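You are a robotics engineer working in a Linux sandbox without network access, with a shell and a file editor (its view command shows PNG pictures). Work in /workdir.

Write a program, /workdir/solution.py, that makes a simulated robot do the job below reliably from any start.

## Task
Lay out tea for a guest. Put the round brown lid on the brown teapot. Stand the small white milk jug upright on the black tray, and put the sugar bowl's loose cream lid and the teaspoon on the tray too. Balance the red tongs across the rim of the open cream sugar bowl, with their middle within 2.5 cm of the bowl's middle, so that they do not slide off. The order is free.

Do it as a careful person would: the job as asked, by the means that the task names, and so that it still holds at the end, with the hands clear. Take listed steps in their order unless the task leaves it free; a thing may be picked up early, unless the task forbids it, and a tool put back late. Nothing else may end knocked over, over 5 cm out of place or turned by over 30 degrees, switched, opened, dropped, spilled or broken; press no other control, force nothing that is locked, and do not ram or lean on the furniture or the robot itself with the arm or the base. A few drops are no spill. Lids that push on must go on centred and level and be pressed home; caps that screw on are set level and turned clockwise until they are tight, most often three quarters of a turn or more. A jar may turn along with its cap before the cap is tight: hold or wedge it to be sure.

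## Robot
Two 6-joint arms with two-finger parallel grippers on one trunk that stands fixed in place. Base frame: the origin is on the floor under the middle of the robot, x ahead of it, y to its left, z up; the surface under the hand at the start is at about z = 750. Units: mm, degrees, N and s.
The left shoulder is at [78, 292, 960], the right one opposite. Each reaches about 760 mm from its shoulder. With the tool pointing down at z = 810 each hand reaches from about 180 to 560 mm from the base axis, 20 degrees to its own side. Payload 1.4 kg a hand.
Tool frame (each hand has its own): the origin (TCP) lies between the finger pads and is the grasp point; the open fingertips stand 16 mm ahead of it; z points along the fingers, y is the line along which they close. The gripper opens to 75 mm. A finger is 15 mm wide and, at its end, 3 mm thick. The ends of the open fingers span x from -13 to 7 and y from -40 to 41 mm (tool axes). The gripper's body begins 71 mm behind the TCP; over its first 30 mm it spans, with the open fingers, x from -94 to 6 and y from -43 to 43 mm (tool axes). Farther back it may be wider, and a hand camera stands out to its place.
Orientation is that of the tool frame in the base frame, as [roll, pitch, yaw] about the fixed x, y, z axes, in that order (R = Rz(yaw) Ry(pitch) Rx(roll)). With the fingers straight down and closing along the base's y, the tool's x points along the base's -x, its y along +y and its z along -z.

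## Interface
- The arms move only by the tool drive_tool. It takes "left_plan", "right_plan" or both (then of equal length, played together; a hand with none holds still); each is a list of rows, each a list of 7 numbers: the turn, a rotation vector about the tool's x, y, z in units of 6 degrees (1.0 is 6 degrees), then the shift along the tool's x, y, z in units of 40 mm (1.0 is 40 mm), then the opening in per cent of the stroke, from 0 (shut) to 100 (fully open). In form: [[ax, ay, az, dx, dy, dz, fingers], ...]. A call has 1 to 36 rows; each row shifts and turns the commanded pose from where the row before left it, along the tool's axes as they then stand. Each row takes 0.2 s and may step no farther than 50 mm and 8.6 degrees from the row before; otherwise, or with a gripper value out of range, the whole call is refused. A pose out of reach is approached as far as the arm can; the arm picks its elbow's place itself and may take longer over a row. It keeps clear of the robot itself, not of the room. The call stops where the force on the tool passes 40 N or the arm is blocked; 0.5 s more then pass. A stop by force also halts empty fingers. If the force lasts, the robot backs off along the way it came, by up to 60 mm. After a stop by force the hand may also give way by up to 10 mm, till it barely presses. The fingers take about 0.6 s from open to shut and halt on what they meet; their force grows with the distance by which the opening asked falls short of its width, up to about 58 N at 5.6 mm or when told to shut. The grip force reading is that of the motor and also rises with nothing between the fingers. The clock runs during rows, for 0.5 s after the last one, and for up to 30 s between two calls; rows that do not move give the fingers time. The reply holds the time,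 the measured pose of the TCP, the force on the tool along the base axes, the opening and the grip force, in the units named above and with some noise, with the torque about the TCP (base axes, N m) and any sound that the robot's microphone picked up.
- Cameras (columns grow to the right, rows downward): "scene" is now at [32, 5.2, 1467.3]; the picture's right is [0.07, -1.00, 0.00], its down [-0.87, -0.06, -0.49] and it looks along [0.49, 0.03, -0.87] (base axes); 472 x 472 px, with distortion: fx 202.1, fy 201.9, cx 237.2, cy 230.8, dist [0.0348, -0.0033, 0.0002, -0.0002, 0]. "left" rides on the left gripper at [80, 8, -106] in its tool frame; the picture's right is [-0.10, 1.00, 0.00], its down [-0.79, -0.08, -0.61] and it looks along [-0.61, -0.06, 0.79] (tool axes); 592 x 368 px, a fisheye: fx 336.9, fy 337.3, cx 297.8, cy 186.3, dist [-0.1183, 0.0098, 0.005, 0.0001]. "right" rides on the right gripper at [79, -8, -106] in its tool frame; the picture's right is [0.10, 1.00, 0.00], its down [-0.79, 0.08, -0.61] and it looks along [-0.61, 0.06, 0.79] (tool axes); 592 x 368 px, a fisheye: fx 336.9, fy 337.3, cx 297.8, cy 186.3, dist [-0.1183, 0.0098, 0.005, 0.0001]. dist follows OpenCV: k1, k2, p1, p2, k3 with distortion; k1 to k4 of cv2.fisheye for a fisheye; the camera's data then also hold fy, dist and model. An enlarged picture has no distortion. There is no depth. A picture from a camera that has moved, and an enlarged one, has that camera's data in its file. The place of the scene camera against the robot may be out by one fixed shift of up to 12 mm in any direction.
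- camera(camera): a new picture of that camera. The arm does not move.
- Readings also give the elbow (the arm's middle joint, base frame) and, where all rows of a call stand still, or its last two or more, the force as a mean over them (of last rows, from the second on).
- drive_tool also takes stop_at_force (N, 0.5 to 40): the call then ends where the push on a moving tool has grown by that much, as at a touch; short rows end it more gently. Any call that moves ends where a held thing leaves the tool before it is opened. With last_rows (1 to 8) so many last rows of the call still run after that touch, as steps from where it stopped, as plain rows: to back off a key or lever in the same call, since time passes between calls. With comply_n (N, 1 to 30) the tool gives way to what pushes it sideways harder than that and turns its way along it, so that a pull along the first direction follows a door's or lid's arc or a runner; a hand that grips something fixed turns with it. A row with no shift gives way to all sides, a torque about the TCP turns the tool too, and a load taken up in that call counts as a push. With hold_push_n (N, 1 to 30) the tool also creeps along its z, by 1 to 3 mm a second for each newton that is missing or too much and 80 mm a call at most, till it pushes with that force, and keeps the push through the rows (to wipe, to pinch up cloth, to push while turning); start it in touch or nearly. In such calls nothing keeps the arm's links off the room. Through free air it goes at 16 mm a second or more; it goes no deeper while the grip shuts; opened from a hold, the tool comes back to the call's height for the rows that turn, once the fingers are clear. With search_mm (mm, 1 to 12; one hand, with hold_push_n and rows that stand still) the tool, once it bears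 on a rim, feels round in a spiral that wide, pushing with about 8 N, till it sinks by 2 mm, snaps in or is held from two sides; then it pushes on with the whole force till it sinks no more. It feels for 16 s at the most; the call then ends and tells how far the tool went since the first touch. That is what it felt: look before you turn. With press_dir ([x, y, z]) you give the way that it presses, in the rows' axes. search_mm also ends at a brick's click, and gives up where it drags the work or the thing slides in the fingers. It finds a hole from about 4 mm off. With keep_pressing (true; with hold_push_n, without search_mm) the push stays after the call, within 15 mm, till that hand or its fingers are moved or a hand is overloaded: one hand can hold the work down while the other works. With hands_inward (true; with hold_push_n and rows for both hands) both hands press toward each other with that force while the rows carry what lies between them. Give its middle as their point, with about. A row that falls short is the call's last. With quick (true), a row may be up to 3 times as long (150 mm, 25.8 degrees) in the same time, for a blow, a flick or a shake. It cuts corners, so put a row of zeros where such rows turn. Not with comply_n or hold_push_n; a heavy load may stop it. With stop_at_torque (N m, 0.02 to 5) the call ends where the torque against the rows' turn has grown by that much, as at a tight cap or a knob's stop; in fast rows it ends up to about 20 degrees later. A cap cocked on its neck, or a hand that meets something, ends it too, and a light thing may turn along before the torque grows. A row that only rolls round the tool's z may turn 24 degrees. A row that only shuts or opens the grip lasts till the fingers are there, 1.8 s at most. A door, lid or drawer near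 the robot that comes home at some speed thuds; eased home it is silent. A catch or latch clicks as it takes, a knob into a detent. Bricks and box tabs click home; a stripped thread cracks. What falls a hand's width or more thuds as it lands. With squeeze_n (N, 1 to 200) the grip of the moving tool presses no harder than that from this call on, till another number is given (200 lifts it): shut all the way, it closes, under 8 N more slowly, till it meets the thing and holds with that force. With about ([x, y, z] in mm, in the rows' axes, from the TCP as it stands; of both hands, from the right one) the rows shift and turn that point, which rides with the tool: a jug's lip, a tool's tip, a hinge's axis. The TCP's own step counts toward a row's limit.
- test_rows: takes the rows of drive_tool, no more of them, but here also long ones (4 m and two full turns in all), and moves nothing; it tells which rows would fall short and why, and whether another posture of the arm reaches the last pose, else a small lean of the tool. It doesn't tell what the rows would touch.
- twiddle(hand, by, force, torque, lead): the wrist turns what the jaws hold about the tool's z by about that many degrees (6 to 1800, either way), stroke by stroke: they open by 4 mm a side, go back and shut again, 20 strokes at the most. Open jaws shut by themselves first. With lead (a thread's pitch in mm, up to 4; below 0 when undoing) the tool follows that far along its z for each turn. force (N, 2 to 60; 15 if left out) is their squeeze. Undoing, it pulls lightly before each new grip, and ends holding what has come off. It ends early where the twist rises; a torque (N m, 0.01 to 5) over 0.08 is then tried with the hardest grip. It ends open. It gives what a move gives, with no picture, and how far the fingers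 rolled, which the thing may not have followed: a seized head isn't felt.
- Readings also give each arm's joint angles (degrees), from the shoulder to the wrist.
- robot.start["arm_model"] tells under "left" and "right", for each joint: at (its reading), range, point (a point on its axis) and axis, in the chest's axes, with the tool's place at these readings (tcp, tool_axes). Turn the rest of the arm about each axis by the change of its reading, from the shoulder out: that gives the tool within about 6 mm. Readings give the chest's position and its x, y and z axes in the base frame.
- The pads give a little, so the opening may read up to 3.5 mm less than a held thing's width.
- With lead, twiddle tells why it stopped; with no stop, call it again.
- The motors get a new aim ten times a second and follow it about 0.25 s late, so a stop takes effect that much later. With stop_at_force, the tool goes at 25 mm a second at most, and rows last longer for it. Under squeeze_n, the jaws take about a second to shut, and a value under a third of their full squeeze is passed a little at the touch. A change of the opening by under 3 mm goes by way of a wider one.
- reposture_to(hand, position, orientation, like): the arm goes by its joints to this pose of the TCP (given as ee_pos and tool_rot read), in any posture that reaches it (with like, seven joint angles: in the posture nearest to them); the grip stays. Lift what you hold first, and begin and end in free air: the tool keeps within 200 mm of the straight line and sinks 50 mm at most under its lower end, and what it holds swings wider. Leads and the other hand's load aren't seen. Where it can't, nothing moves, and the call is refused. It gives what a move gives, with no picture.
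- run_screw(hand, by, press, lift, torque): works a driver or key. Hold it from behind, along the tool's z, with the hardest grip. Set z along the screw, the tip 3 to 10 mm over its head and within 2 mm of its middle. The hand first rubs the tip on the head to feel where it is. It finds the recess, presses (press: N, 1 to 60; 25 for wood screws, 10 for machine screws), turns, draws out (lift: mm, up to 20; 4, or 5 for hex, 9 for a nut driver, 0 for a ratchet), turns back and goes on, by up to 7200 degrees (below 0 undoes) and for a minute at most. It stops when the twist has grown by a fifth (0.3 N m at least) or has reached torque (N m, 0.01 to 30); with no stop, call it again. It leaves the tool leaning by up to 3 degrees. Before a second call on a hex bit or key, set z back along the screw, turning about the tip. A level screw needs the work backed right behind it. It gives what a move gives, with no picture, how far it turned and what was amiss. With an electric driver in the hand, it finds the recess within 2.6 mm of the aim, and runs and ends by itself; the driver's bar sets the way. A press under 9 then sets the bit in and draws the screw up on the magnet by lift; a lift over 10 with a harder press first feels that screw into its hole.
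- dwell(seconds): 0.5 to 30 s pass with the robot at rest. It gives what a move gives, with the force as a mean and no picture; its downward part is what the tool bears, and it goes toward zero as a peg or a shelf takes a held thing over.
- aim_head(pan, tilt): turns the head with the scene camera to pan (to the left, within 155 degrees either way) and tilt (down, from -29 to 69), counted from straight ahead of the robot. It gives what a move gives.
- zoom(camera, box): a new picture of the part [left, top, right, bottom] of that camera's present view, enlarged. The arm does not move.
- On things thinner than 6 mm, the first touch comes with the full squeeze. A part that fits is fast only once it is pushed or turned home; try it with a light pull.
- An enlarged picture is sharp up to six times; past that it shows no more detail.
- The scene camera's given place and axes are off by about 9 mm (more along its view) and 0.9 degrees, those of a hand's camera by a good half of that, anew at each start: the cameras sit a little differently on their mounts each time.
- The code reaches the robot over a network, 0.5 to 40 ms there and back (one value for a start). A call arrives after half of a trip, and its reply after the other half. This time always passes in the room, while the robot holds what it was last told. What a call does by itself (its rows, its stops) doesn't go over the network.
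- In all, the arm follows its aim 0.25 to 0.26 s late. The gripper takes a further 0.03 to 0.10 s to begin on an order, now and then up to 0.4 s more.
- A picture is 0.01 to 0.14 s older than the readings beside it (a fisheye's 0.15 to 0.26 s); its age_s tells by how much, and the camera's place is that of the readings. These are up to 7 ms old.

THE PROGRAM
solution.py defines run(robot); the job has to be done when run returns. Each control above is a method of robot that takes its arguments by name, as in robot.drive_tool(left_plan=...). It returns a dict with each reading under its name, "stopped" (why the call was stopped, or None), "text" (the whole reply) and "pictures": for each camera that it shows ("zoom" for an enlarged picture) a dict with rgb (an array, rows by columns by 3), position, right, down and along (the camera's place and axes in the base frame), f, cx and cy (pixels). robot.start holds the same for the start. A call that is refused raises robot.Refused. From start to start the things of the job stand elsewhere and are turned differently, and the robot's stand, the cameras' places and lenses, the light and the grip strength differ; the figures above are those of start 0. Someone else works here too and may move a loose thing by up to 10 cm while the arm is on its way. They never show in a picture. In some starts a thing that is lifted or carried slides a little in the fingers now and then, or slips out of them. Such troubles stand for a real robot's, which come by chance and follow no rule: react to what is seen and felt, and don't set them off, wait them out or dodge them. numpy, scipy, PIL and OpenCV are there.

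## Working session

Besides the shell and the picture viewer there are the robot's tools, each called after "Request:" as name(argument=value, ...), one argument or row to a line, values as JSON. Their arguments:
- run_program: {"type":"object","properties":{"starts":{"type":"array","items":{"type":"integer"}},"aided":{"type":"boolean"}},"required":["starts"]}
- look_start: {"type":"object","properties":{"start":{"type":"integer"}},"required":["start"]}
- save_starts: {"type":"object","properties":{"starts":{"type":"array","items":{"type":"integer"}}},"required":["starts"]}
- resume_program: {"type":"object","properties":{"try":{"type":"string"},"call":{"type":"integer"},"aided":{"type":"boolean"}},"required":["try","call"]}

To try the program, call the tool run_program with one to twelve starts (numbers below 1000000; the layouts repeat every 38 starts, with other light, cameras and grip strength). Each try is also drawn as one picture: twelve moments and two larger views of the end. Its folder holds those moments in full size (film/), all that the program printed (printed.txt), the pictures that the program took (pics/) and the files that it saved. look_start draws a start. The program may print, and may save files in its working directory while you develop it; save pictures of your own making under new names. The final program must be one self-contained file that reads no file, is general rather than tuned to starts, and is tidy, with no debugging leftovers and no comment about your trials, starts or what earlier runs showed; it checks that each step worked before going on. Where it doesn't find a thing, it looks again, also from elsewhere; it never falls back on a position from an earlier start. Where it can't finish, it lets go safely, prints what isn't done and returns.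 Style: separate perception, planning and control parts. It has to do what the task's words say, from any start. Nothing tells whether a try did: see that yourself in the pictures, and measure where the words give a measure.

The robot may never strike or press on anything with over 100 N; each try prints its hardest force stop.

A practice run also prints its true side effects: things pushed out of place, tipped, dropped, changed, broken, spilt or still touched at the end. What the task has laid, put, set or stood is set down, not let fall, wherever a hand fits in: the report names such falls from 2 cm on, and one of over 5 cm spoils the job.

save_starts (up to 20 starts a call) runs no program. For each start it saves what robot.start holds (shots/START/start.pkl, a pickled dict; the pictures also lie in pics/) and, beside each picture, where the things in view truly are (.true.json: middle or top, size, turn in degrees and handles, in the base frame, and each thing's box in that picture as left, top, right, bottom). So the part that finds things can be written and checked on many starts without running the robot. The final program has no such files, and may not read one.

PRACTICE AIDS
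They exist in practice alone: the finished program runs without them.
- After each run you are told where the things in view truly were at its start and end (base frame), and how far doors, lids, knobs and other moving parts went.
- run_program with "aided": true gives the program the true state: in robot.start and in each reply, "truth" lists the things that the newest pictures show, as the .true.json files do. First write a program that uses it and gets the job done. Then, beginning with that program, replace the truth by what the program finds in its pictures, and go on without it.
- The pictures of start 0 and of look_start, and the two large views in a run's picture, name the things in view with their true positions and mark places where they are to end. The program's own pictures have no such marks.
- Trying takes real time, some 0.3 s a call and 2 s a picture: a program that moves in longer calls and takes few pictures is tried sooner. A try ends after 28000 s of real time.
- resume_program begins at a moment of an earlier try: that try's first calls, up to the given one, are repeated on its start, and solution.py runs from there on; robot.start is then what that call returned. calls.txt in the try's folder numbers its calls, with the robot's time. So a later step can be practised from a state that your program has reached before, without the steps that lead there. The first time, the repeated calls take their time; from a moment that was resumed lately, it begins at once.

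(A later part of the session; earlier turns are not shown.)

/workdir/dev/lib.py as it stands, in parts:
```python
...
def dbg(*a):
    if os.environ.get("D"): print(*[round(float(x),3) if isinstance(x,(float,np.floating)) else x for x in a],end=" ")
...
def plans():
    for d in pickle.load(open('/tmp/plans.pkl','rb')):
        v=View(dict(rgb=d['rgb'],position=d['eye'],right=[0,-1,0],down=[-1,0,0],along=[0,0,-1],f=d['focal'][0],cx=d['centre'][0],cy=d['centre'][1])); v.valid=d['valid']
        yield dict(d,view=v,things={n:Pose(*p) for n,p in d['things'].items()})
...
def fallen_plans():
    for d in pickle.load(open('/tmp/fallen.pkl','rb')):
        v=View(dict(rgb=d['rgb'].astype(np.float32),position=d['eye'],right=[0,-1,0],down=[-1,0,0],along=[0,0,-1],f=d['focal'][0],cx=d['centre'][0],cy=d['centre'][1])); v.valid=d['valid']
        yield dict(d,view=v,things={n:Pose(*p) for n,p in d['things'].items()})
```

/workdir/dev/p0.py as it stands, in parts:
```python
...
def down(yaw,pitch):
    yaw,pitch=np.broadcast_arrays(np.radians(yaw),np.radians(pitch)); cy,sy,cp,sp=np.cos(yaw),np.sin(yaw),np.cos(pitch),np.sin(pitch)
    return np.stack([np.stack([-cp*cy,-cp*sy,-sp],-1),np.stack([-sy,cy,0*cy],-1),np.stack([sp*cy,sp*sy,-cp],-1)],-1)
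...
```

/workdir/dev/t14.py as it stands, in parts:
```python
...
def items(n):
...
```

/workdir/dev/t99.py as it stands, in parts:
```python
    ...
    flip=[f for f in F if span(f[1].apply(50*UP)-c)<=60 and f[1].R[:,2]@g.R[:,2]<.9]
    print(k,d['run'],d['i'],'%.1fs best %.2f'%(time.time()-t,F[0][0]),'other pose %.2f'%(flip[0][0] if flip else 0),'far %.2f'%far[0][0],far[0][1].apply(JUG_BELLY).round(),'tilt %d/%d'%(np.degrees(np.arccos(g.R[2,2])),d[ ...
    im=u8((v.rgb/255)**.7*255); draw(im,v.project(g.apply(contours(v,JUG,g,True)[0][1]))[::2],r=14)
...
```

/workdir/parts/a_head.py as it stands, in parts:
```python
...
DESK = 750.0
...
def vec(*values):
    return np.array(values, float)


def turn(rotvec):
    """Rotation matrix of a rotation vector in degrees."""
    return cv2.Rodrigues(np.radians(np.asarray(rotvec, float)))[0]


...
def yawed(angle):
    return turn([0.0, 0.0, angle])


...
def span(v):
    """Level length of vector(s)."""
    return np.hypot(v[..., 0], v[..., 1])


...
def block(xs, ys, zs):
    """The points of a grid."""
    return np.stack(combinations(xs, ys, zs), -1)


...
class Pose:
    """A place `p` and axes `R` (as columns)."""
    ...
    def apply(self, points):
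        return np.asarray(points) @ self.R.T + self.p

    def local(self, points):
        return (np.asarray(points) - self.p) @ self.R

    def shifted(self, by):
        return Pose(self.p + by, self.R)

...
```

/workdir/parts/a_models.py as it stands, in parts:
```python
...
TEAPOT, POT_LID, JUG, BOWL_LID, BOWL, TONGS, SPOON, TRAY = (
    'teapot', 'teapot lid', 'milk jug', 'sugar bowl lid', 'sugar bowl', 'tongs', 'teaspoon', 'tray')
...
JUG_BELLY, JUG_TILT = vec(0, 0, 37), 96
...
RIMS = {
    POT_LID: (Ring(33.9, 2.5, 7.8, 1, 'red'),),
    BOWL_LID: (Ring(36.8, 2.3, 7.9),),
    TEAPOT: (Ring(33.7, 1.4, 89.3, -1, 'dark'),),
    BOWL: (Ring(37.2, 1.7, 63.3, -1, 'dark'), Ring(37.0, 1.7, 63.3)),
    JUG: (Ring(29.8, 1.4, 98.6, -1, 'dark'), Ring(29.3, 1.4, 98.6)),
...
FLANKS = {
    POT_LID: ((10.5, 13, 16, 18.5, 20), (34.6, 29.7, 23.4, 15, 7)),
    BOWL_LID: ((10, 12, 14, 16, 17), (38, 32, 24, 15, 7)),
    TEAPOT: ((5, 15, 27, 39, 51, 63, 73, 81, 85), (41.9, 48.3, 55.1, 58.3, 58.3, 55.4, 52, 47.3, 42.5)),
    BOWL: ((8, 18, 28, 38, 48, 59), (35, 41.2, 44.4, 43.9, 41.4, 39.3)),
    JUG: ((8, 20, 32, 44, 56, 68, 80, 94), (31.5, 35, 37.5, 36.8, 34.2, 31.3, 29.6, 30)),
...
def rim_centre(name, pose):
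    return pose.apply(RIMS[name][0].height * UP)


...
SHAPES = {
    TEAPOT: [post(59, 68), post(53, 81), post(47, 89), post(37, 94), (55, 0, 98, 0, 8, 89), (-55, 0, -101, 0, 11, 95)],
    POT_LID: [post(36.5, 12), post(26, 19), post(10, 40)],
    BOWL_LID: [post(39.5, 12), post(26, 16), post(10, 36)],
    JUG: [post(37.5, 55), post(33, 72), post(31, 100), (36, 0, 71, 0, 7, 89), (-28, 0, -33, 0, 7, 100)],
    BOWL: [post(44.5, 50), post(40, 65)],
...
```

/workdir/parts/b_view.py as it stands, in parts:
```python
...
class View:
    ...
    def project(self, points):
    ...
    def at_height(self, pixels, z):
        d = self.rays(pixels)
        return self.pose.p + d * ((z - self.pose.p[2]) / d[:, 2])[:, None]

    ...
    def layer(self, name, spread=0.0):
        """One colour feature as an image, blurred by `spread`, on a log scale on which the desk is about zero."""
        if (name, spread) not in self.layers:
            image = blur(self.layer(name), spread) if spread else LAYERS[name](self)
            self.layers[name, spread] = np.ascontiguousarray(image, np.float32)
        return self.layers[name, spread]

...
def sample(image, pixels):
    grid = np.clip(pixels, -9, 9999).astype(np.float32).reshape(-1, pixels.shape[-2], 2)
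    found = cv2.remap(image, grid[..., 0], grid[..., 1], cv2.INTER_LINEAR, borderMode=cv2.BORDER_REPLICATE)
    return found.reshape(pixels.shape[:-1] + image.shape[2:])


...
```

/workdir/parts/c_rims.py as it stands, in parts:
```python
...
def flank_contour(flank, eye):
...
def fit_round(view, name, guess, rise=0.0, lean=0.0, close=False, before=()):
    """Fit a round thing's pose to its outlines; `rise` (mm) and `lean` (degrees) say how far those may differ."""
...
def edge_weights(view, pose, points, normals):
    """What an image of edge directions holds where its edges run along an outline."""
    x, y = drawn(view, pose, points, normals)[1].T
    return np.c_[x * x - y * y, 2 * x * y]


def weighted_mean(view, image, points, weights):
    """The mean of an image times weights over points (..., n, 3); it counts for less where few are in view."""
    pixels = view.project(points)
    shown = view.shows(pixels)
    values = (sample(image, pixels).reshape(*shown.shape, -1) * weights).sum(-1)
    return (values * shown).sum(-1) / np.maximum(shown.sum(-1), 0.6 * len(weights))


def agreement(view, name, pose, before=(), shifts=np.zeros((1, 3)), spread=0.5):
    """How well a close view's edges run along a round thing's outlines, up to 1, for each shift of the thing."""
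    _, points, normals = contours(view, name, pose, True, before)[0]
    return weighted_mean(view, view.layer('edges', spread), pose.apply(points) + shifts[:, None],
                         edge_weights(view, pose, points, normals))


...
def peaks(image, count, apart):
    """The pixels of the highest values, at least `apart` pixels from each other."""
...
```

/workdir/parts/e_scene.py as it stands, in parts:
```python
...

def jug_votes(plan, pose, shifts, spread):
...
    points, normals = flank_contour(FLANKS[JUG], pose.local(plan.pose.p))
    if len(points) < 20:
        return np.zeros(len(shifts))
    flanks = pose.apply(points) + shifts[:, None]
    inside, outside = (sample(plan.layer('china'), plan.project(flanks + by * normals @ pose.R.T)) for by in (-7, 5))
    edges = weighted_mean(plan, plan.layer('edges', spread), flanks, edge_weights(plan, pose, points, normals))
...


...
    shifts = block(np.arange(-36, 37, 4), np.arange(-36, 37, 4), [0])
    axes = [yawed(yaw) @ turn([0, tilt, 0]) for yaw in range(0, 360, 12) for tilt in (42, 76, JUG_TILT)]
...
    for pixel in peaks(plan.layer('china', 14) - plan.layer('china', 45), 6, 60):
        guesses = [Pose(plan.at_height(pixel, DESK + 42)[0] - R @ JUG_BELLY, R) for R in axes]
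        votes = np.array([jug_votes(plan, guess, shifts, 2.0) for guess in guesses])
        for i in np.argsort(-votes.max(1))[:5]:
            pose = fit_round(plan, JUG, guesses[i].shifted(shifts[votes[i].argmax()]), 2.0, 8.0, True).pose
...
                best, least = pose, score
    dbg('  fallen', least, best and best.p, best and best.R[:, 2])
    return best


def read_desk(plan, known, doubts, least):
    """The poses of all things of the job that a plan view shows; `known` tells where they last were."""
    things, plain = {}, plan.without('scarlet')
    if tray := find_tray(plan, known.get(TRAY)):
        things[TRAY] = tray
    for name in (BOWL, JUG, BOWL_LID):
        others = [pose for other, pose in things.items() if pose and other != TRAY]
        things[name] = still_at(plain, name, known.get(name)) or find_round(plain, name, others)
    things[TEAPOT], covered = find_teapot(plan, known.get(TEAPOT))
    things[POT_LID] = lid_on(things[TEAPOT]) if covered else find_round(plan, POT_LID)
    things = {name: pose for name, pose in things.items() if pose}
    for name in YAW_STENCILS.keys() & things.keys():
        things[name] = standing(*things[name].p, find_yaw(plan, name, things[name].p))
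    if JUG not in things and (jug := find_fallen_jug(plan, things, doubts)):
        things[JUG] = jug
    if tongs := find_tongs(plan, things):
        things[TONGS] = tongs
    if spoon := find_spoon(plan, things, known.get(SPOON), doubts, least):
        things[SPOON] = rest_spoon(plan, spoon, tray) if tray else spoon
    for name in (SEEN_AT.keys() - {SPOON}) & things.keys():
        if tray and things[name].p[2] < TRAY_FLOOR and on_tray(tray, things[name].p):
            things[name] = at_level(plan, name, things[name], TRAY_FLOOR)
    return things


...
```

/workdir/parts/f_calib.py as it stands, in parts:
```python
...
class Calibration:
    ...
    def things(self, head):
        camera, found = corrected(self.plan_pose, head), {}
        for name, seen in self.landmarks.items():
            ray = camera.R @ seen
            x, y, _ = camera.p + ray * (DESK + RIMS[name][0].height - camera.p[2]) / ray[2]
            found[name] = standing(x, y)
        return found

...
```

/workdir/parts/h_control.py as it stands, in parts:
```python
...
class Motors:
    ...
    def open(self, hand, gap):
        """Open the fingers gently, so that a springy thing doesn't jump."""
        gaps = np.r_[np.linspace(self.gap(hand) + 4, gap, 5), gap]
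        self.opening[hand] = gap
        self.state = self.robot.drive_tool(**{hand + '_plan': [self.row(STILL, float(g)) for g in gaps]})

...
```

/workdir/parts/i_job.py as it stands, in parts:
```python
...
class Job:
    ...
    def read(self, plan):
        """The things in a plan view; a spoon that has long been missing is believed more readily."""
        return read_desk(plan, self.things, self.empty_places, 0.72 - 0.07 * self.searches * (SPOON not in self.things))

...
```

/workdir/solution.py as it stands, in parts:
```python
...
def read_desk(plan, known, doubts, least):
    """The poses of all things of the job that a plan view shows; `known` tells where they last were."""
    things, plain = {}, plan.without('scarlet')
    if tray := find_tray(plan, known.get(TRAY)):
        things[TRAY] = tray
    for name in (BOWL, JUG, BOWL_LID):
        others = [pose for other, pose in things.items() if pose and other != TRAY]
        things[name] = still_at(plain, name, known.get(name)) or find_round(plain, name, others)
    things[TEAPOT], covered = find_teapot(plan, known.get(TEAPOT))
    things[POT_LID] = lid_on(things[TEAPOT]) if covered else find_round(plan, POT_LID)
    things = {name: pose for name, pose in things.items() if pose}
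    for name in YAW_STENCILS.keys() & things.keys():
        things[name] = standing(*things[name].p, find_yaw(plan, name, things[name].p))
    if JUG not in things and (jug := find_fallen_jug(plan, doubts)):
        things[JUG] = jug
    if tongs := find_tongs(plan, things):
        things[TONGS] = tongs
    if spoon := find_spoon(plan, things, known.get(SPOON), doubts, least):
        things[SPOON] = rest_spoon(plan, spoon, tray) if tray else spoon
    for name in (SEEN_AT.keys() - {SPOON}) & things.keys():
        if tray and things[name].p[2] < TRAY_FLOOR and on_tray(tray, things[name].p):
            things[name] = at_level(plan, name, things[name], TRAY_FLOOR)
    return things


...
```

View /workdir/v/a.png

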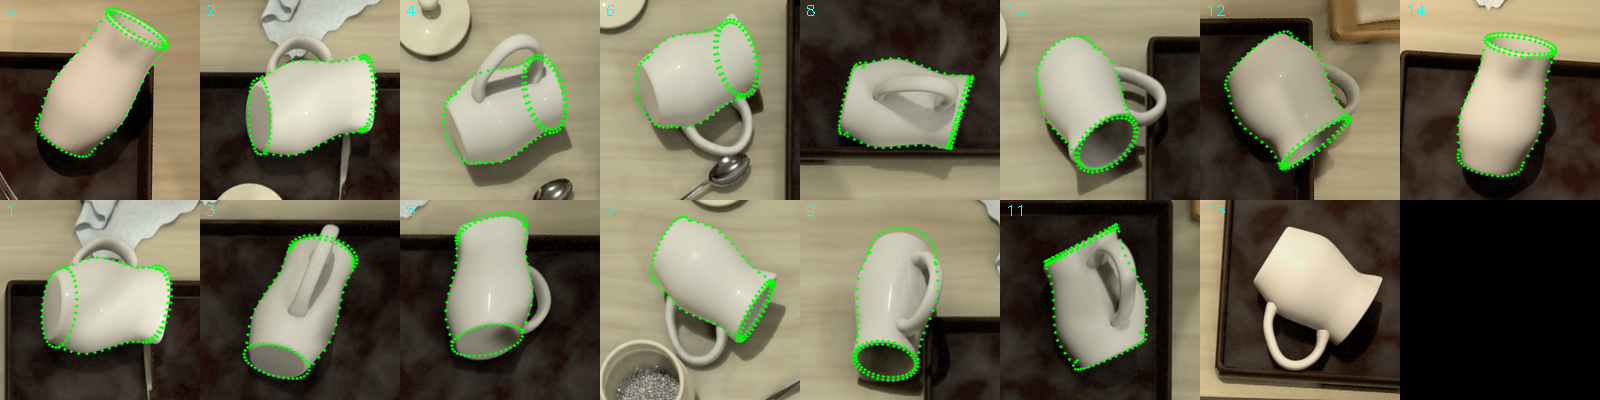

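```bash
cd /workdir/dev; python3 - <<'E'
import re
p='/workdir/parts/e_scene.py'; s=open(p).read()
a=s.index('def jug_votes('); b=s.index('def read_desk(')
s=s[:a]+'''def jug_votes(plan, pose, shifts, spread):
    """How well a plan view bears out the jug's outlines, with china between its flanks, for each shift of a pose."""
    points, normals = flank_contour(FLANKS[JUG], pose.local(plan.pose.p))
    if len(points) < 20:
        return np.zeros(len(shifts))
    flanks = pose.apply(points) + shifts[:, None]
    inside, outside = (sample(plan.layer('china'), plan.project(flanks + by * normals @ pose.R.T)) for by in (-7, 5))
    edges = weighted_mean(plan, plan.layer('edges', spread), flanks, edge_weights(plan, pose, points, normals))
    return 0.2 * np.mean(inside - outside, -1) + 0.4 * edges + 0.4 * agreement(plan, JUG, pose, (), shifts, spread)


def find_fallen_jug(plan, things, doubts):
    """The pose of a jug that lies or, less likely, leans on its handle; or None. Its x axis points down."""
    others = plan.project(np.array([vec(0, 0, DESK)] + [rim_centre(name, things[name]) for name in RIMS & things.keys()]))
    shifts = block(np.arange(-36, 37, 4), np.arange(-36, 37, 4), [0])
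    axes = [yawed(yaw) @ turn([0, tilt, 0]) for yaw in range(0, 360, 12) for tilt in (42, 76, JUG_TILT)]
    best, least = None, 0.6
    for pixel in peaks(plan.layer('china', 14) - plan.layer('china', 45), 6, 60):
        guesses = [Pose(plan.at_height(pixel, DESK + 42)[0] - R @ JUG_BELLY, R) for R in axes]
        votes = np.array([jug_votes(plan, guess, shifts, 2.0) for guess in guesses])
        for i in np.argsort(-votes.max(1))[:5]:
            pose = fit_round(plan, JUG, guesses[i].shifted(shifts[votes[i].argmax()]), 2.0, 8.0, True).pose
            score = jug_votes(plan, pose, np.zeros((1, 3)), 0.7)[0] - 0.06 * (pose.R[2, 2] > 0.5)
            apart = span(others - plan.project(pose.apply(JUG_BELLY))).min() > 45
            if score > least and apart and all(span(pose.p - place) > 25 for place in doubts):
                best, least = pose, score
    dbg('  fallen', least, best and best.p, best and best.R[:, 2])
    return best


'''+s[b:]
s=s.replace("find_fallen_jug(plan, doubts)):","find_fallen_jug(plan, things, doubts)):")
s=s.replace("""    others = plan.project(np.array([vec(0, 0, DESK)] + [rim_centre(name, things[name]) for name in RIMS & things.keys()]))
""","""    others = [plan.project(rim_centre(name, pose)) for name, pose in things.items() if name in RIMS]
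""").replace("apart = span(others - plan.project(pose.apply(JUG_BELLY))).min() > 45","apart = all(span(other - plan.project(pose.apply(JUG_BELLY))) > 45 for other in others)")
open(p,'w').write(s)
E
cat > t100.py <<'E'
from lib import *
import lib
for k,d in enumerate(fallen_plans()):
    if d['t']['centre'][2]>900 or k%2!=int(sys.argv[1]) or k<int((sys.argv+[0])[2]): continue
    v=d['view']; c=vec(*d['t']['centre']); sc=[]; lib.dbg=lambda *a: sc.append(a[1]) if a[0]=='  fallen' else 0
    T=read_desk(v,{n:p for n,p in d['things'].items() if n!=JUG},[],0.72); g=T.get(JUG)
    if g is None: print(k,d['run'],d['i'],'NONE'); continue
    loc=g.local(c); print(k,d['run'],d['i'],np.round(sc,2),'tilt %d/%d'%(np.degrees(np.arccos(g.R[2,2])),d['t']['tilt']),'r %.0f z %.0f'%(span(loc),loc[2]),'belly z %.0f'%g.apply(JUG_BELLY)[2], SHAPES.keys()-T.keys())
E
(python3 t100.py 0 & python3 t100.py 1; wait) | sort -n
cat > t101.py <<'E'
"""false alarms: plan views with an upright jug, the jug masked out"""
from lib import *
import lib
for k,d in enumerate(plans()):
    if k%8!=int(sys.argv[1]) or k>100: continue
    v=d['view']; T=d['things']
    if JUG not in T: continue
    sc=[]; lib.dbg=lambda *a: sc.append(a[1]) if a[0]=='  fallen' else 0
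    g=find_fallen_jug(v,{n:p for n,p in T.items() if n!=JUG},[]); 
    print(k,np.round(sc,2),g and g.apply(JUG_BELLY).round(),g and round(np.degrees(np.arccos(g.R[2,2]))),'jug at',T[JUG].p.round())
E
(python3 t101.py 0 & python3 t101.py 3; wait) | sort -n
```

```text
0 037_start15 556 [0.81] tilt 38/40 r 11 z 41 belly z 797 set()
1 041_start240 168 [0.71] tilt 101/96 r 14 z 52 belly z 798 {'teaspoon'}
2 041_start240 282 [0.77] tilt 85/96 r 13 z 46 belly z 794 {'teaspoon'}
3 044_start1 103 [0.9] tilt 77/88 r 11 z 53 belly z 797 set()
4 044_start1 163 [0.66] tilt 93/88 r 16 z 45 belly z 789 set()
5 044_start1 234 [0.76] tilt 82/96 r 13 z 40 belly z 787 set()
6 044_start1 294 [0.64] tilt 96/96 r 22 z 46 belly z 795 set()
7 044_start1 358 [0.72] tilt 95/96 r 21 z 49 belly z 789 set()
8 044_start1 482 [0.93] tilt 70/76 r 4 z 47 belly z 805 set()
9 044_start1 603 [0.82] tilt 94/92 r 9 z 48 belly z 797 set()
10 044_start1 667 [0.76] tilt 75/76 r 17 z 47 belly z 788 set()
11 044_start1 793 [0.82] tilt 71/76 r 5 z 47 belly z 805 set()
12 044_start2 91 [0.8] tilt 81/83 r 18 z 55 belly z 793 set()
14 044_start4 101 [0.83] tilt 42/45 r 21 z 49 belly z 801 set()
15 044_start4 236 [0.73] tilt 86/96 r 19 z 42 belly z 801 set()
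3 [0.67] [ 389. -306.  794.] 100 jug at [ 389. -307.  755.]
11 [0.73] [ 373. -352.  795.] 98 jug at [ 373. -352.  755.]
19 [0.6] None None jug at [ 341. -337.  755.]
27 [0.71] [ 419. -341.  793.] 99 jug at [ 417. -339.  755.]
35 [0.6] None None jug at [ 529. -276.  755.]
43 [0.66] [ 449. -298.  795.] 100 jug at [ 448. -297.  755.]
51 [0.6] None None jug at [ 343. -297.  755.]
59 [0.6] None None jug at [ 421. -338.  755.]
67 [0.66] [ 388. -309.  794.] 98 jug at [ 389. -312.  755.]
```

```bash
cd /workdir; ls; cat build.sh release.sh; wc -l parts/*; cat dev/e37.py
```

```text
__pycache__
build.sh
dev
parts
parts_bak_0
parts_bak_1
parts_bak_2
parts_bak_3
parts_v1
pics
release.sh
runs
shots
solution.py
start0
v
#!/bin/bash
# usage: build.sh [experiment file]
cd /workdir
cat parts/[a-y]_*.py $1 dev/rec.py > solution.py
python3 -m py_compile solution.py
#!/bin/bash
cd /workdir
cat parts/[a-y]_*.py | grep -v '^ *dbg(' > solution.py
python3 -m py_compile solution.py
   135 parts/a_head.py
    35 parts/a_kin.py
   179 parts/a_models.py
   164 parts/b_view.py
   231 parts/c_rims.py
   117 parts/d_stencil.py
    35 parts/e_hand.py
   286 parts/e_scene.py
   147 parts/f_calib.py
   297 parts/g_plan.py
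   254 parts/h_control.py
   324 parts/i_job.py
  2204 total


def _topple(self, rng):
    for _ in range(40):
        tray = self.things[TRAY]
        if rng.random() < 0.65: place = tray.apply(vec(rng.uniform(-125, 125), rng.uniform(-70, 80), 5))
        else: place = vec(rng.uniform(400, 580), rng.uniform(-120, 60), DESK)
        if clearance(place[None] + 5 * UP, obstacles(self.things, JUG, TRAY)) < 55: continue
        lean = rng.choice([-48, 42]); swing = float(rng.uniform(-80, 80))
        if place[0] + 110 * np.cos(np.radians(bearing(place - SHOULDERS['right']) + swing)) * -np.sign(lean) < tray.p[0] - 110: continue
        seats = Seats(place[None] + 55 * UP, np.zeros(1), (0, 0, 45), lean, swing)
        if (move := plan_move(JUG, seats, self.things, [])) and move.cost < 22:
            dbg('TOPPLE', place, lean, swing)
            arm = self.arms[move.hand]
            try:
                self.take(arm, move)
                goal, view = self.carry(arm, seats)
                arm.creep(goal @ arm.held.inverse())
                arm.let_go(); self.motors.wait(); self.motors.wait(); arm.rise(60)
            except Setback as why:
                dbg('topple failed', why); self.recover(arm, self.things.get(JUG, STILL))
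            arm.withdraw(self.things)
            return True
def _work(self):
    rng = np.random.default_rng(int(self.robot.start['pictures']['scene']['f'] * 1000))
    self.motors.drive({hand: [PARKED[hand]] for hand in HANDS})
    self.robot.aim_head(pan=8, tilt=56)
    self.calibrate()
    self.survey()
    self.searches = 9
    for cycle in range(4):
        if not _topple(self, rng): break
        self.settled = set(); self.failed = []; self.empty_places = []; self.things.pop(JUG, None)
        self.survey()
        print('cycle', cycle, self.things.get(JUG) and (self.things[JUG].apply(JUG_BELLY).round(), round(yaw_of(self.things[JUG])), round(np.degrees(np.arccos(self.things[JUG].R[2, 2])))))
        for k in range(5):
            move = choose_move([JUG], self.things, self.bare, self.failed) if JUG in self.things else None
            if move is None: break
            self.carry_out(move); self.survey()
            if JUG in self.settled: break
        print('  ->', JUG in self.settled, k + 1)
        if JUG not in self.settled: break
Job.work = _work
```

```bash
cd /workdir; cat parts/h_control.py parts/i_job.py
```

```text
# ======================================================================================
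# Control
# ======================================================================================

class Setback(Exception):
    """A step did not go as planned; the desk is to be looked at afresh."""


class Hindrance(Setback):
    """A hand did not get where it was sent."""


class Motors:
    """Turns paths into drive rows and keeps track of what each hand was last told; poses are motor readings."""

    def __init__(self, robot):
        self.robot = robot
        self.state = robot.start
        self.aim = {hand: self.reading(hand) for hand in HANDS}
        self.opening = dict.fromkeys(HANDS, FULL_GAP)

    def reading(self, hand):
        R = Rotation.from_euler('xyz', self.state[hand + '_tool_rot'], degrees=True).as_matrix()
        return Pose(vec(*self.state[hand + '_ee_pos']), R)

    def gap(self, hand):
        return self.state[hand + '_finger_gap']

    def give(self, hand):
        """How far the hand is from its command."""
        return self.reading(hand).p - self.aim[hand].p

    def row(self, change, opening):
        return [*(rotvec_of(change.R) / 6).tolist(), *(change.p / 40).tolist(), 100 * min(opening / FULL_GAP, 1.0)]

    def rows(self, hand, path, step):
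        rows, now = [], self.aim[hand]
        for goal in path:
            count = max(np.linalg.norm(goal.p - now.p) / step, now.angle_to(goal) / min(7.5, step / 3), 1)
            for left in range(int(np.ceil(count)), 0, -1):
                after = now.toward(goal, 1 / left)
                rows.append(self.row(now.inverse() @ after, self.opening[hand]))
                now = after
        return rows

    def drive(self, paths, step=40.0, **options):
        """Move hands through poses, at most `step` mm a row. True if nothing cut the move short."""
        plans = {hand: self.rows(hand, path, step) for hand, path in paths.items()}
        length = max(map(len, plans.values()))
        for hand, rows in plans.items():
            rows += [self.row(STILL, self.opening[hand])] * (length - len(rows))
        for first in range(0, length, 36):
            self.state = self.robot.drive_tool(**{hand + '_plan': rows[first:first + 36]
                                                  for hand, rows in plans.items()}, **options)
            if self.state['stopped'] or 'short by' in self.state['text']:
                dbg('      stop:', self.state['stopped'] or self.state['text'][self.state['text'].index('short by') - 100:][:250])
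                self.aim.update({hand: self.reading(hand) for hand in paths})
                return False
        self.aim.update({hand: path[-1] for hand, path in paths.items()})
        return True

    def shut(self, hand, force):
        self.opening[hand] = 0.0
        self.drive({hand: [self.aim[hand]]}, squeeze_n=force)

    def open(self, hand, gap):
        """Open the fingers gently, so that a springy thing doesn't jump."""
        gaps = np.r_[np.linspace(self.gap(hand) + 4, gap, 5), gap]
        self.opening[hand] = gap
        self.state = self.robot.drive_tool(**{hand + '_plan': [self.row(STILL, float(g)) for g in gaps]})

    def wait(self, seconds=0.5):
        self.state = self.robot.dwell(seconds=seconds)


# How far friction alone may hold a sinking hand above its command.
FREE_GIVE = 12.0
PARKED = {'left': Pose(vec(220, 480, 1000), pointing(45, 0)), 'right': Pose(vec(220, -480, 1000), pointing(-45, 0))}


class Arm:
    """One arm, moved in true coordinates. `load` names the thing it holds, and `held` is its pose in tool axes."""

    def __init__(self, motors, hand):
        self.motors, self.hand = motors, hand
        self.model = ArmModel(hand)
        self.load = self.held = self.grip = None

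    def where(self):
        return self.model.true(self.motors.reading(self.hand))

    def drive(self, path, step, **options):
        whole = self.motors.drive({self.hand: path}, step, **options)
        self.check_load()
        return whole

    def holds_well(self):
        return self.grip.held[0] < self.motors.gap(self.hand) < self.grip.held[1]

    def holds_anything(self):
        self.motors.wait(1.5)
        return bool(self.load) or (self.motors.opening[self.hand] == 0 and self.motors.gap(self.hand) > 2)

    def check_load(self):
        if self.load and not self.holds_well():
            self.load = None
            raise Setback('the fingers have lost their hold')

    def follow(self, path, step):
        """Move through poses, allowing for as much sag as the arm has now."""
        sag = max(-self.motors.give(self.hand)[2], 0) * bool(self.load)
        if not self.drive([self.model.reading_for(pose).shifted(sag * UP) for pose in path], step):
            raise Hindrance('the %s arm was stopped' % self.hand)

    def swing(self, reading):
        """Go round the shoulder to a pose, high above the things."""
        p, R = sweep(self.hand, self.motors.aim[self.hand], reading, 0, 7)
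        self.drive([Pose(*pose) for pose in zip(p[1:], R[1:])], 40)

    def travel(self, goal, things):
        """Move the empty hand to a place over a pose; where its reach allows, higher than anything may stand."""
        for solids in (np.r_[obstacles(things), ANYWHERE], obstacles(things)):
            if way := route(self.hand, self.where(), goal, hand_points(FULL_GAP), solids, 35):
                return self.follow(way[1][:-1:2], 45)
        raise Hindrance('there is no way for the %s hand' % self.hand)

    def withdraw(self, things):
        try:
            self.travel(self.model.true(PARKED[self.hand]), things)
        except Hindrance:
            now = self.motors.reading(self.hand)
            inward = unit(level(SHOULDERS[self.hand] - now.p))
            self.drive([now.shifted(max(950 - now.p[2], 0) * (UP + 0.4 * inward))], 20)
            self.swing(PARKED[self.hand])

    def nudge(self, want, down, gain=0.7):
        """One small step down that also steers towards a reading. Returns how far the hand sank."""
        now, aim = self.motors.reading(self.hand), self.motors.aim[self.hand]
        dbg('    nudge', want.p - now.p, now.p - aim.p, down, self.motors.state[self.hand + '_wrist_force'])
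        twist = turn(0.7 * gain * rotvec_of(want.R @ now.R.T))
        step = Pose(aim.p + gain * level(want.p - now.p) - down * UP, twist @ aim.R)
        if span(aim.p - now.p) > 25 or not self.drive([step], 15):
            raise Hindrance('the %s hand met something' % self.hand)
        return now.p[2] - self.motors.reading(self.hand).p[2]

    def approach(self, goal, tolerance, step):
        """Get over a pose and to its height in small steps, making up for the joints' give as it shows.

        The joints are soft, so a touch shows as the hand falling behind its command.
        """
        want, behind = self.model.reading_for(goal), -6.0
        if not within_reach(self.hand, want):
            raise Hindrance('the %s hand does not reach that far' % self.hand)
        for _ in range(30):
            miss = self.motors.reading(self.hand).p - want.p
            stuck = behind > 11 and self.motors.give(self.hand)[2] > FREE_GIVE
            if stuck or (span(miss) < tolerance and -3 < miss[2] < 1.5 * tolerance):
                break
            down = np.clip(0.8 * miss[2], -step, step * (span(miss) < 2 * tolerance + 1))
            sunk = self.nudge(want, down)
            behind = 0.0 if sunk > down / 2 > 1 else max(behind + down - max(sunk, 0), -6)
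        if np.linalg.norm(self.motors.reading(self.hand).p - want.p) > 2 * tolerance + 5:
            raise Hindrance('the %s hand could not get there' % self.hand)

    def creep(self, goal, step=4.0, deepest=18.0):
        """Lower the hand, steered over a pose, till it bears lightly on something. Returns its height over the pose.

        Friction too holds the hand back for a moment, so it has to fall further behind where no touch is expected.
        """
        want, behind = self.model.reading_for(goal), -6.0
        for _ in range(80):
            above, give = self.motors.reading(self.hand).p[2] - want.p[2], self.motors.give(self.hand)
            touches = behind > 4 if above < 5 else behind > 9 and give[2] > FREE_GIVE
            if touches or span(give) > 16 or above < -deepest:
                break
            sunk = self.nudge(want, step, 0.7 * (behind < 4))
            behind = 0.0 if sunk > step / 2 else behind + step - sunk
        return self.where().p[2] - goal.p[2]

    def relax(self):
        """Stop pressing, without moving."""
        now, aim = self.motors.reading(self.hand), self.motors.aim[self.hand]
        self.drive([Pose(vec(*now.p[:2], max(aim.p[2], now.p[2])), aim.R)], 15)

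    def slide(self, by):
        """Shift the hand sideways as far as that takes no force to speak of."""
        self.relax()
        want = self.motors.reading(self.hand).shifted(by)
        for _ in range(4):
            self.nudge(want, 0)

    def rise(self, by):
        """Go straight up: steered at first, while the joints' friction turns round and things are still near."""
        goal = self.where().shifted(by * UP)
        with suppress(Hindrance):
            self.approach(self.where().shifted(min(by, 24) * UP), 4, 7)
        self.drive([self.motors.aim[self.hand].shifted(max(goal.p[2] - self.where().p[2], 0) * UP)], 15)

    def grasp(self, name, pose):
        self.grip, self.held = GRIPS[name], gripped(name, self.where(), pose)
        self.motors.shut(self.hand, 30)
        dbg('gap', self.motors.gap(self.hand))
        if not self.holds_well():
            self.let_go()
            raise Setback('the fingers have not taken a proper hold')
        self.load = name

    def let_go(self):
        self.load = None
        self.relax()
        self.motors.open(self.hand, self.grip.gap)


# Middles and half widths of the enlarged pictures that cover the desk.
TILES = [(310, y, 215) for y in (-390, -90, 210, 510)] + [(640, y, 225) for y in (-300, 0, 280, 540)]
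DESK_AREA = (178, 900), (-560, 720)


class Cameras:
    """Takes pictures and turns them into views from where the cameras truly are."""

    def __init__(self, robot, motors):
        self.robot, self.motors = robot, motors
        self.head = np.zeros(6)
        self.mounts = {hand: motors.reading(hand).inverse() @ View(robot.start['pictures'][hand]).pose
                       for hand in HANDS}

    def desk(self):
        """A plan view of the whole desk from the head."""
        whole = View(self.robot.camera(camera='scene')['pictures']['scene'])
        views, size = [whole], vec(*whole.rgb.shape[1::-1])
        for x, y, half in TILES:
            half *= whole.focal[0] / np.linalg.norm(vec(x, y, DESK) - whole.pose.p)
            middle = np.clip(whole.project(vec(x, y, DESK)), half + 1, size - half - 1)
            box = np.r_[middle - half, middle + half].tolist()
            views.append(View(self.robot.zoom(camera='scene', box=box)['pictures']['zoom']))
            match_exposure(views[-1], whole)
        camera = corrected(whole.pose, self.head)
        return plan_view([view.seen_from(camera) for view in views], camera.p, *DESK_AREA)

    def raw_look(self, hand):
        self.motors.wait()
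        return Look(hand, self.motors.reading(hand), View(self.robot.camera(camera=hand)['pictures'][hand]))

    def look(self, arm):
        look = self.raw_look(arm.hand)
        hide_gripper(look.view, arm.model.mount, self.motors.gap(arm.hand))
        return look.view.seen_from(arm.model.camera(look.reading))


def in_tool_axes(view, arm):
    return view.seen_from(arm.where().inverse() @ view.pose)


# ======================================================================================
# The job
# ======================================================================================

# Pitch, swing and height of the looks that calibrate a hand; the second set is for when the first isn't enough.
CALIBRATION_LOOKS = (((15, -25, 945), (35, 0, 925), (20, 25, 935)), ((25, -10, 960), (10, 10, 930), (30, 30, 970)))
# Bearing, distance, swing and pitch of the looks with which a hand searches the desk.
SEARCH_LOOKS = ((25, 420, -55, 20), (10, 270, 0, -5), (-45, 270, 0, -5), (-45, 450, 55, 25), (-10, 480, 0, 25))
# Shifts along and across the line of sight with which the teapot's lid is tried, and how far it sinks from the rim.
LID_NUDGES = ((-1, 0), (-1, 0), (1.5, 0), (-3.5, 0), (4, 0), (-1, 2), (-1, -2))
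LID_SINK = 6.5
MOST_MOVES, MOST_FAILURES, MOST_SEARCHES = 22, 7, 3
TASKS = {POT_LID: 'the lid is not on the teapot', BOWL_LID: "the sugar bowl's lid is not on the tray",
         SPOON: 'the teaspoon is not on the tray', JUG: 'the milk jug is not on the tray',
         TONGS: 'the tongs are not across the sugar bowl'}


class Job:
    """Looks at the desk, moves one thing, and looks again, until all is laid out.

    A thing is `settled` once a hand has set it down and as long as the head sees it in its place.
    """

    def __init__(self, robot):
        self.robot = robot
        self.motors = Motors(robot)
        self.cameras = Cameras(robot, self.motors)
        self.arms = {hand: Arm(self.motors, hand) for hand in HANDS}
        self.things, self.bare = {}, np.zeros((0, 3))
        self.failed, self.empty_places, self.doubted = [], [], []
        self.settled = set()
        self.tongs_grasped = None
        self.searches = 0

    def work(self):
        self.motors.drive({hand: [PARKED[hand]] for hand in HANDS})
        self.robot.aim_head(pan=8, tilt=56)
        self.calibrate()
        self.survey()
        for _ in range(MOST_MOVES):
            move = choose_move(self.next_up(), self.things, self.bare, self.failed)
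            if move is None and not self.may_search():
                break
            went_well = move is not None and self.carry_out(move)
            self.survey()
            if went_well and move.final and move.name not in self.settled:
                print('The %s did not stay in place.' % move.name)
                self.failed.append(move)

    def unfinished(self):
        return [name for name in GOALS if name not in self.settled]

    def next_up(self):
        """The unfinished things that can be tried now; those that keep failing come last."""
        failures = Counter(move.name for move in self.failed)
        return [name for name in sorted(self.unfinished(), key=lambda name: failures[name] // 2)
                if {name, GOALS[name]} <= self.things.keys() and failures[name] < MOST_FAILURES]

    def missing(self):
        return SHAPES.keys() - self.things.keys()

    def may_search(self):
        return bool(self.missing()) and self.searches < MOST_SEARCHES

    # ---- Getting to know the desk ----

    def calibrate(self):
        for _ in range(3):
            plan = self.cameras.desk()
            things = {name: pose for name in RIMS if (pose := find_round(plan, name))}
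            if len(things) >= 3:
                break
        if not things:
            raise Setback('none of the china is in sight')
        calibration, looks, hands = Calibration(plan, things), [], HANDS
        for styles in CALIBRATION_LOOKS:
            for hand in hands:
                own = []
                for style in styles:
                    self.arms[hand].swing(look_pose(hand, self.cameras.mounts[hand], style, things))
                    own.append(self.cameras.raw_look(hand))
                self.arms[hand].swing(PARKED[hand])
                looks += own
                mount = find_mount([look.view for look in looks if look.hand == hand], self.cameras.mounts[hand])
                dbg('mount', mount and mount.p - self.cameras.mounts[hand].p)
                calibration.arms[hand].mount = mount or self.cameras.mounts[hand]
                for look in own:
                    hide_gripper(look.view, calibration.arms[hand].mount, FULL_GAP)
            agreed = calibration.solve(looks)
            dbg('calib', agreed, calibration.head, *[a.errors for a in calibration.arms.values()])
            hands = [hand for hand in HANDS
                     if agreed[hand] < 5 or calibration.arms[hand].mount is self.cameras.mounts[hand]]
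            if not hands:
                break
        self.cameras.head = calibration.head
        for hand, arm in self.arms.items():
            arm.model = calibration.arms[hand]

    def read(self, plan):
        """The things in a plan view; a spoon that has long been missing is believed more readily."""
        return read_desk(plan, self.things, self.empty_places, 0.72 - 0.07 * self.searches * (SPOON not in self.things))

    def survey(self):
        """Find all things afresh; one that may be hidden now keeps the place where it last was."""
        plan = self.cameras.desk()
        seen = self.read(plan)
        for name in (POT_LID, TONGS):
            if GOALS[name] in seen and name not in seen and is_done(name, self.things):
                del self.things[name]
        self.things.update(seen)
        self.bare = bare_places(plan)
        dbg('survey', len(seen), len(self.bare), {n: np.r_[p.p, bearing(p.R[:, 0])].round(1).tolist() for n, p in seen.items()})
        if self.may_search():
            self.searches += 1
            self.search()
        self.settled = {name for name in self.settled if is_done(name, self.things)}

    def search(self):
        """Look for missing things with the hands' cameras."""
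        for hand, arm in self.arms.items():
            side = 1 if hand == 'left' else -1
            for angle, radius, swing, pitch in SEARCH_LOOKS:
                if missing := self.missing():
                    arm.swing(Pose(level(SHOULDERS[hand]) + radius * heading(side * angle) + 950 * UP,
                                   pointing(side * (angle + swing), pitch)))
                    view = self.cameras.look(arm)
                    seen = self.read(plan_view([view], view.pose.p, *DESK_AREA))
                    dbg('search', missing, list(seen))
                    self.things.update({name: seen[name] for name in missing & seen.keys()})
            arm.swing(PARKED[hand])

    def refind(self, view, name, reach):
        """Measure a thing in a hand view."""
        found = locate(view, name, self.things, reach)
        if found is None:
            raise Setback('the hand camera does not find the %s' % name)
        self.things[name] = found
        return found

    # ---- Moving one thing ----

    def carry_out(self, move):
        """Make a move and take the hand out of the way. False if there was a setback."""
        arm, origin, went_well = self.arms[move.hand], self.things[move.name], True
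        dbg('MOVE', move.name, move.hand, move.cost, move.final, np.degrees(np.arcsin(-move.grasp.R[2, 0])), move.grasp.p, move.goal.p)
        try:
            if self.take(arm, move):
                self.put(arm, move.seats)
        except Setback as why:
            print('Moving the %s: %s.' % (move.name, why))
            dbg('SETBACK', why)
            self.failed.append(move)
            self.recover(arm, origin)
            went_well = False
        arm.withdraw(self.things)
        return went_well

    def take(self, arm, move):
        """Grasp and lift a thing. False if a close look shows that there is no need to."""
        name, planned = move.name, self.things[move.name]
        self.motors.opening[arm.hand] = GRIPS[name].gap
        lookout = first_look_pose(name, arm.hand, move.grasp, self.things)
        arm.travel(lookout, self.things)
        arm.approach(lookout, 5, 15)
        view = self.cameras.look(arm)
        if name == TONGS and (pose := tongs_on_side(view, planned)):
            for step in plan_tipping(move.grasp, pose, self.things):
                arm.approach(step, 2, 6)
            raise Setback('they had to be laid flat first')
        try:
            pose = self.refind(view, name, 20)
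        except Setback:
            self.empty_places.append(planned.p)
            self.things.pop(name)
            raise
        arm.approach(moved_along(move.grasp, name, planned, pose).shifted((36 if name == JUG else 20) * UP), 3, 10)
        view = self.cameras.look(arm)
        if name == POT_LID and is_done(name, self.things) and lid_is_seated(view, self.things[TEAPOT]):
            self.settled.add(name)
            return False
        pose = self.refind(view, name, 8)
        grasp = moved_along(move.grasp, name, planned, pose)
        if name == SPOON:
            pose = pose.shifted(arm.creep(grasp, deepest=18 if lies_flat(pose) else 6) * UP)
            arm.relax()
        else:
            arm.approach(grasp, 1.5, 5)
        dbg('pad at', arm.where().local(pose.apply(GRIPS[name].point)), pose.p[2])
        arm.grasp(name, pose)
        if name == TONGS:
            self.tongs_grasped = in_tool_axes(self.cameras.look(arm), arm), arm.held
        arm.rise(LIFT)
        self.watch_load(arm)
        return True

    def watch_load(self, arm):
        """Look whether the thing is still in the hand and how it sits there. Returns the view."""
        view = self.cameras.look(arm)
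        arm.check_load()
        if arm.load == TONGS:
            arm.held = tongs_in_hand(in_tool_axes(view, arm), *self.tongs_grasped)
        elif arm.load in RIMS:
            arm.held = round_in_hand(in_tool_axes(view, arm), arm.load, arm.held)
        return view

    def carry(self, arm, seats):
        """Bring the held thing upright over one of the seats. Returns its pose on that seat and the view of it."""
        for _ in range(3):
            held = arm.held
            carry = plan_carry(arm.load, arm.hand, arm.where(), held, seats, self.things)
            if carry is None:
                raise Setback('there is no way to carry it')
            _, goal, way = carry
            dbg('carry', carry[0], goal.p, max(p.p[2] for p in way) - way[0].p[2])
            arm.follow(way[1:], 25)
            view = self.watch_load(arm)
            if support_of(arm.load, goal.p[2]) == BOWL and arm.held.angle_to(self.tongs_grasped[1]) > 7:
                raise Setback('they have slid in the fingers')
            if held.angle_to(arm.held) < 7 and within_reach(arm.hand, goal @ arm.held.inverse()):
                break
        return goal, view

    def put(self, arm, seats):
        """Carry the held thing to one of the seats, set it down and let go."""
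        name = arm.load
        goal, view = self.carry(arm, seats)
        on_teapot = support_of(name, goal.p[2]) == TEAPOT
        if on_teapot:
            goal = self.seat_lid(arm, goal)
        else:
            goal = self.aim_at_seat(arm, goal, view)
            above = arm.creep(goal @ arm.held.inverse())
            dbg('  touch', above)
            if above > 15:
                raise Setback('something is in its place')
        arm.let_go()
        self.things[name] = goal
        if on_teapot:
            arm.rise(18)
        if not on_teapot or lid_is_seated(self.cameras.look(arm), self.things[TEAPOT]):
            self.settled.add(name)
        arm.rise(HOVER - 18 * on_teapot)

    def aim_at_seat(self, arm, goal, view, reach=22):
        """The held thing's goal as it is now, from a view of what is to bear it."""
        name, tray = arm.load, self.things.get(TRAY)
        before = [(name, arm.where() @ arm.held)] if name in RIMS else []
        if support := support_of(name, goal.p[2]):
            old = self.things[support]
            if found := locate(view, support, self.things, reach, before):
                self.things[support] = found
                return goal.shifted(found.p - old.p)
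            self.doubt(support)
        elif tray and on_tray(tray, goal.p):
            before += [(other, self.things[other]) for other in ({JUG, BOWL_LID} - {name}) & self.things.keys()]
            if not tray_is_at(view, tray, goal.p, before):
                self.doubt(TRAY)
        return goal

    def doubt(self, support):
        """Give up the move, unless the head has seen the support again at a place where a hand missed it before."""
        place = self.things[support].p
        if not any(span(place - other) < 15 for other in self.doubted):
            self.doubted.append(place)
            raise Setback('the %s is not where it was' % support)

    def seat_lid(self, arm, goal):
        """Centre the lid over the teapot by sight and lower it till it has sunk into the opening.

        A lid that leans sinks with its near edge only; drawn back to that side, the rest of it clears the rim.
        """
        reach = 22
        for along, across in LID_NUDGES:
            for _ in range(3):
                arm.approach((goal @ arm.held.inverse()).shifted((LID_SINK + 12) * UP), 2.5, 8)
                expected, goal, reach = goal, self.aim_at_seat(arm, goal, self.watch_load(arm), reach), 8
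                if np.linalg.norm(goal.p - expected.p) < 6:
                    break
            tool = arm.where()
            outward = unit(np.cross(tool.R[:, 1], UP))
            shift = (along + grazing_error(tool)) * outward + across * np.cross(UP, outward)
            on_rim = (goal @ arm.held.inverse()).shifted(shift + LID_SINK * UP)
            arm.approach(on_rim.shifted(6 * UP), 1, 4)
            above = arm.creep(on_rim, 3.0)
            dbg('  lid above', above)
            if above < -LID_SINK / 2:
                if not lies_flat(goal):
                    arm.slide(-7 * outward)
                return goal
        raise Setback('it does not sink into the opening')

    def recover(self, arm, origin):
        """Set a held thing back where it came from, or else down where it is, and clear the hand."""
        with suppress(Setback):
            if arm.load and not has_fallen(arm.load, origin):
                arm.rise(12)
                self.put(arm, Seats(origin.p[None], np.zeros(1)))
                return
        self.set_down(arm)
        arm.rise(HOVER)

    def set_down(self, arm):
        """Lower whatever is between the fingers till something bears it, and let go."""
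        if arm.holds_anything():
            with suppress(Setback):
                arm.creep(arm.where().shifted((DESK - (arm.where() @ arm.held).p[2]) * UP))
            arm.let_go()


def run(robot):
    job = Job(robot)
    try:
        job.work()
    except Exception as why:  # Whatever the reason, nothing may be left in a hand.
        print('Stopped: %s.' % why)
        dbg(traceback.format_exc())
        for arm in job.arms.values():
            with suppress(robot.Refused):
                job.set_down(arm)
                arm.withdraw(job.things)
    unfinished = job.unfinished()
    print('Not done: %s.' % '; '.join(TASKS[name] for name in unfinished) if unfinished else 'Tea is laid out.')
```

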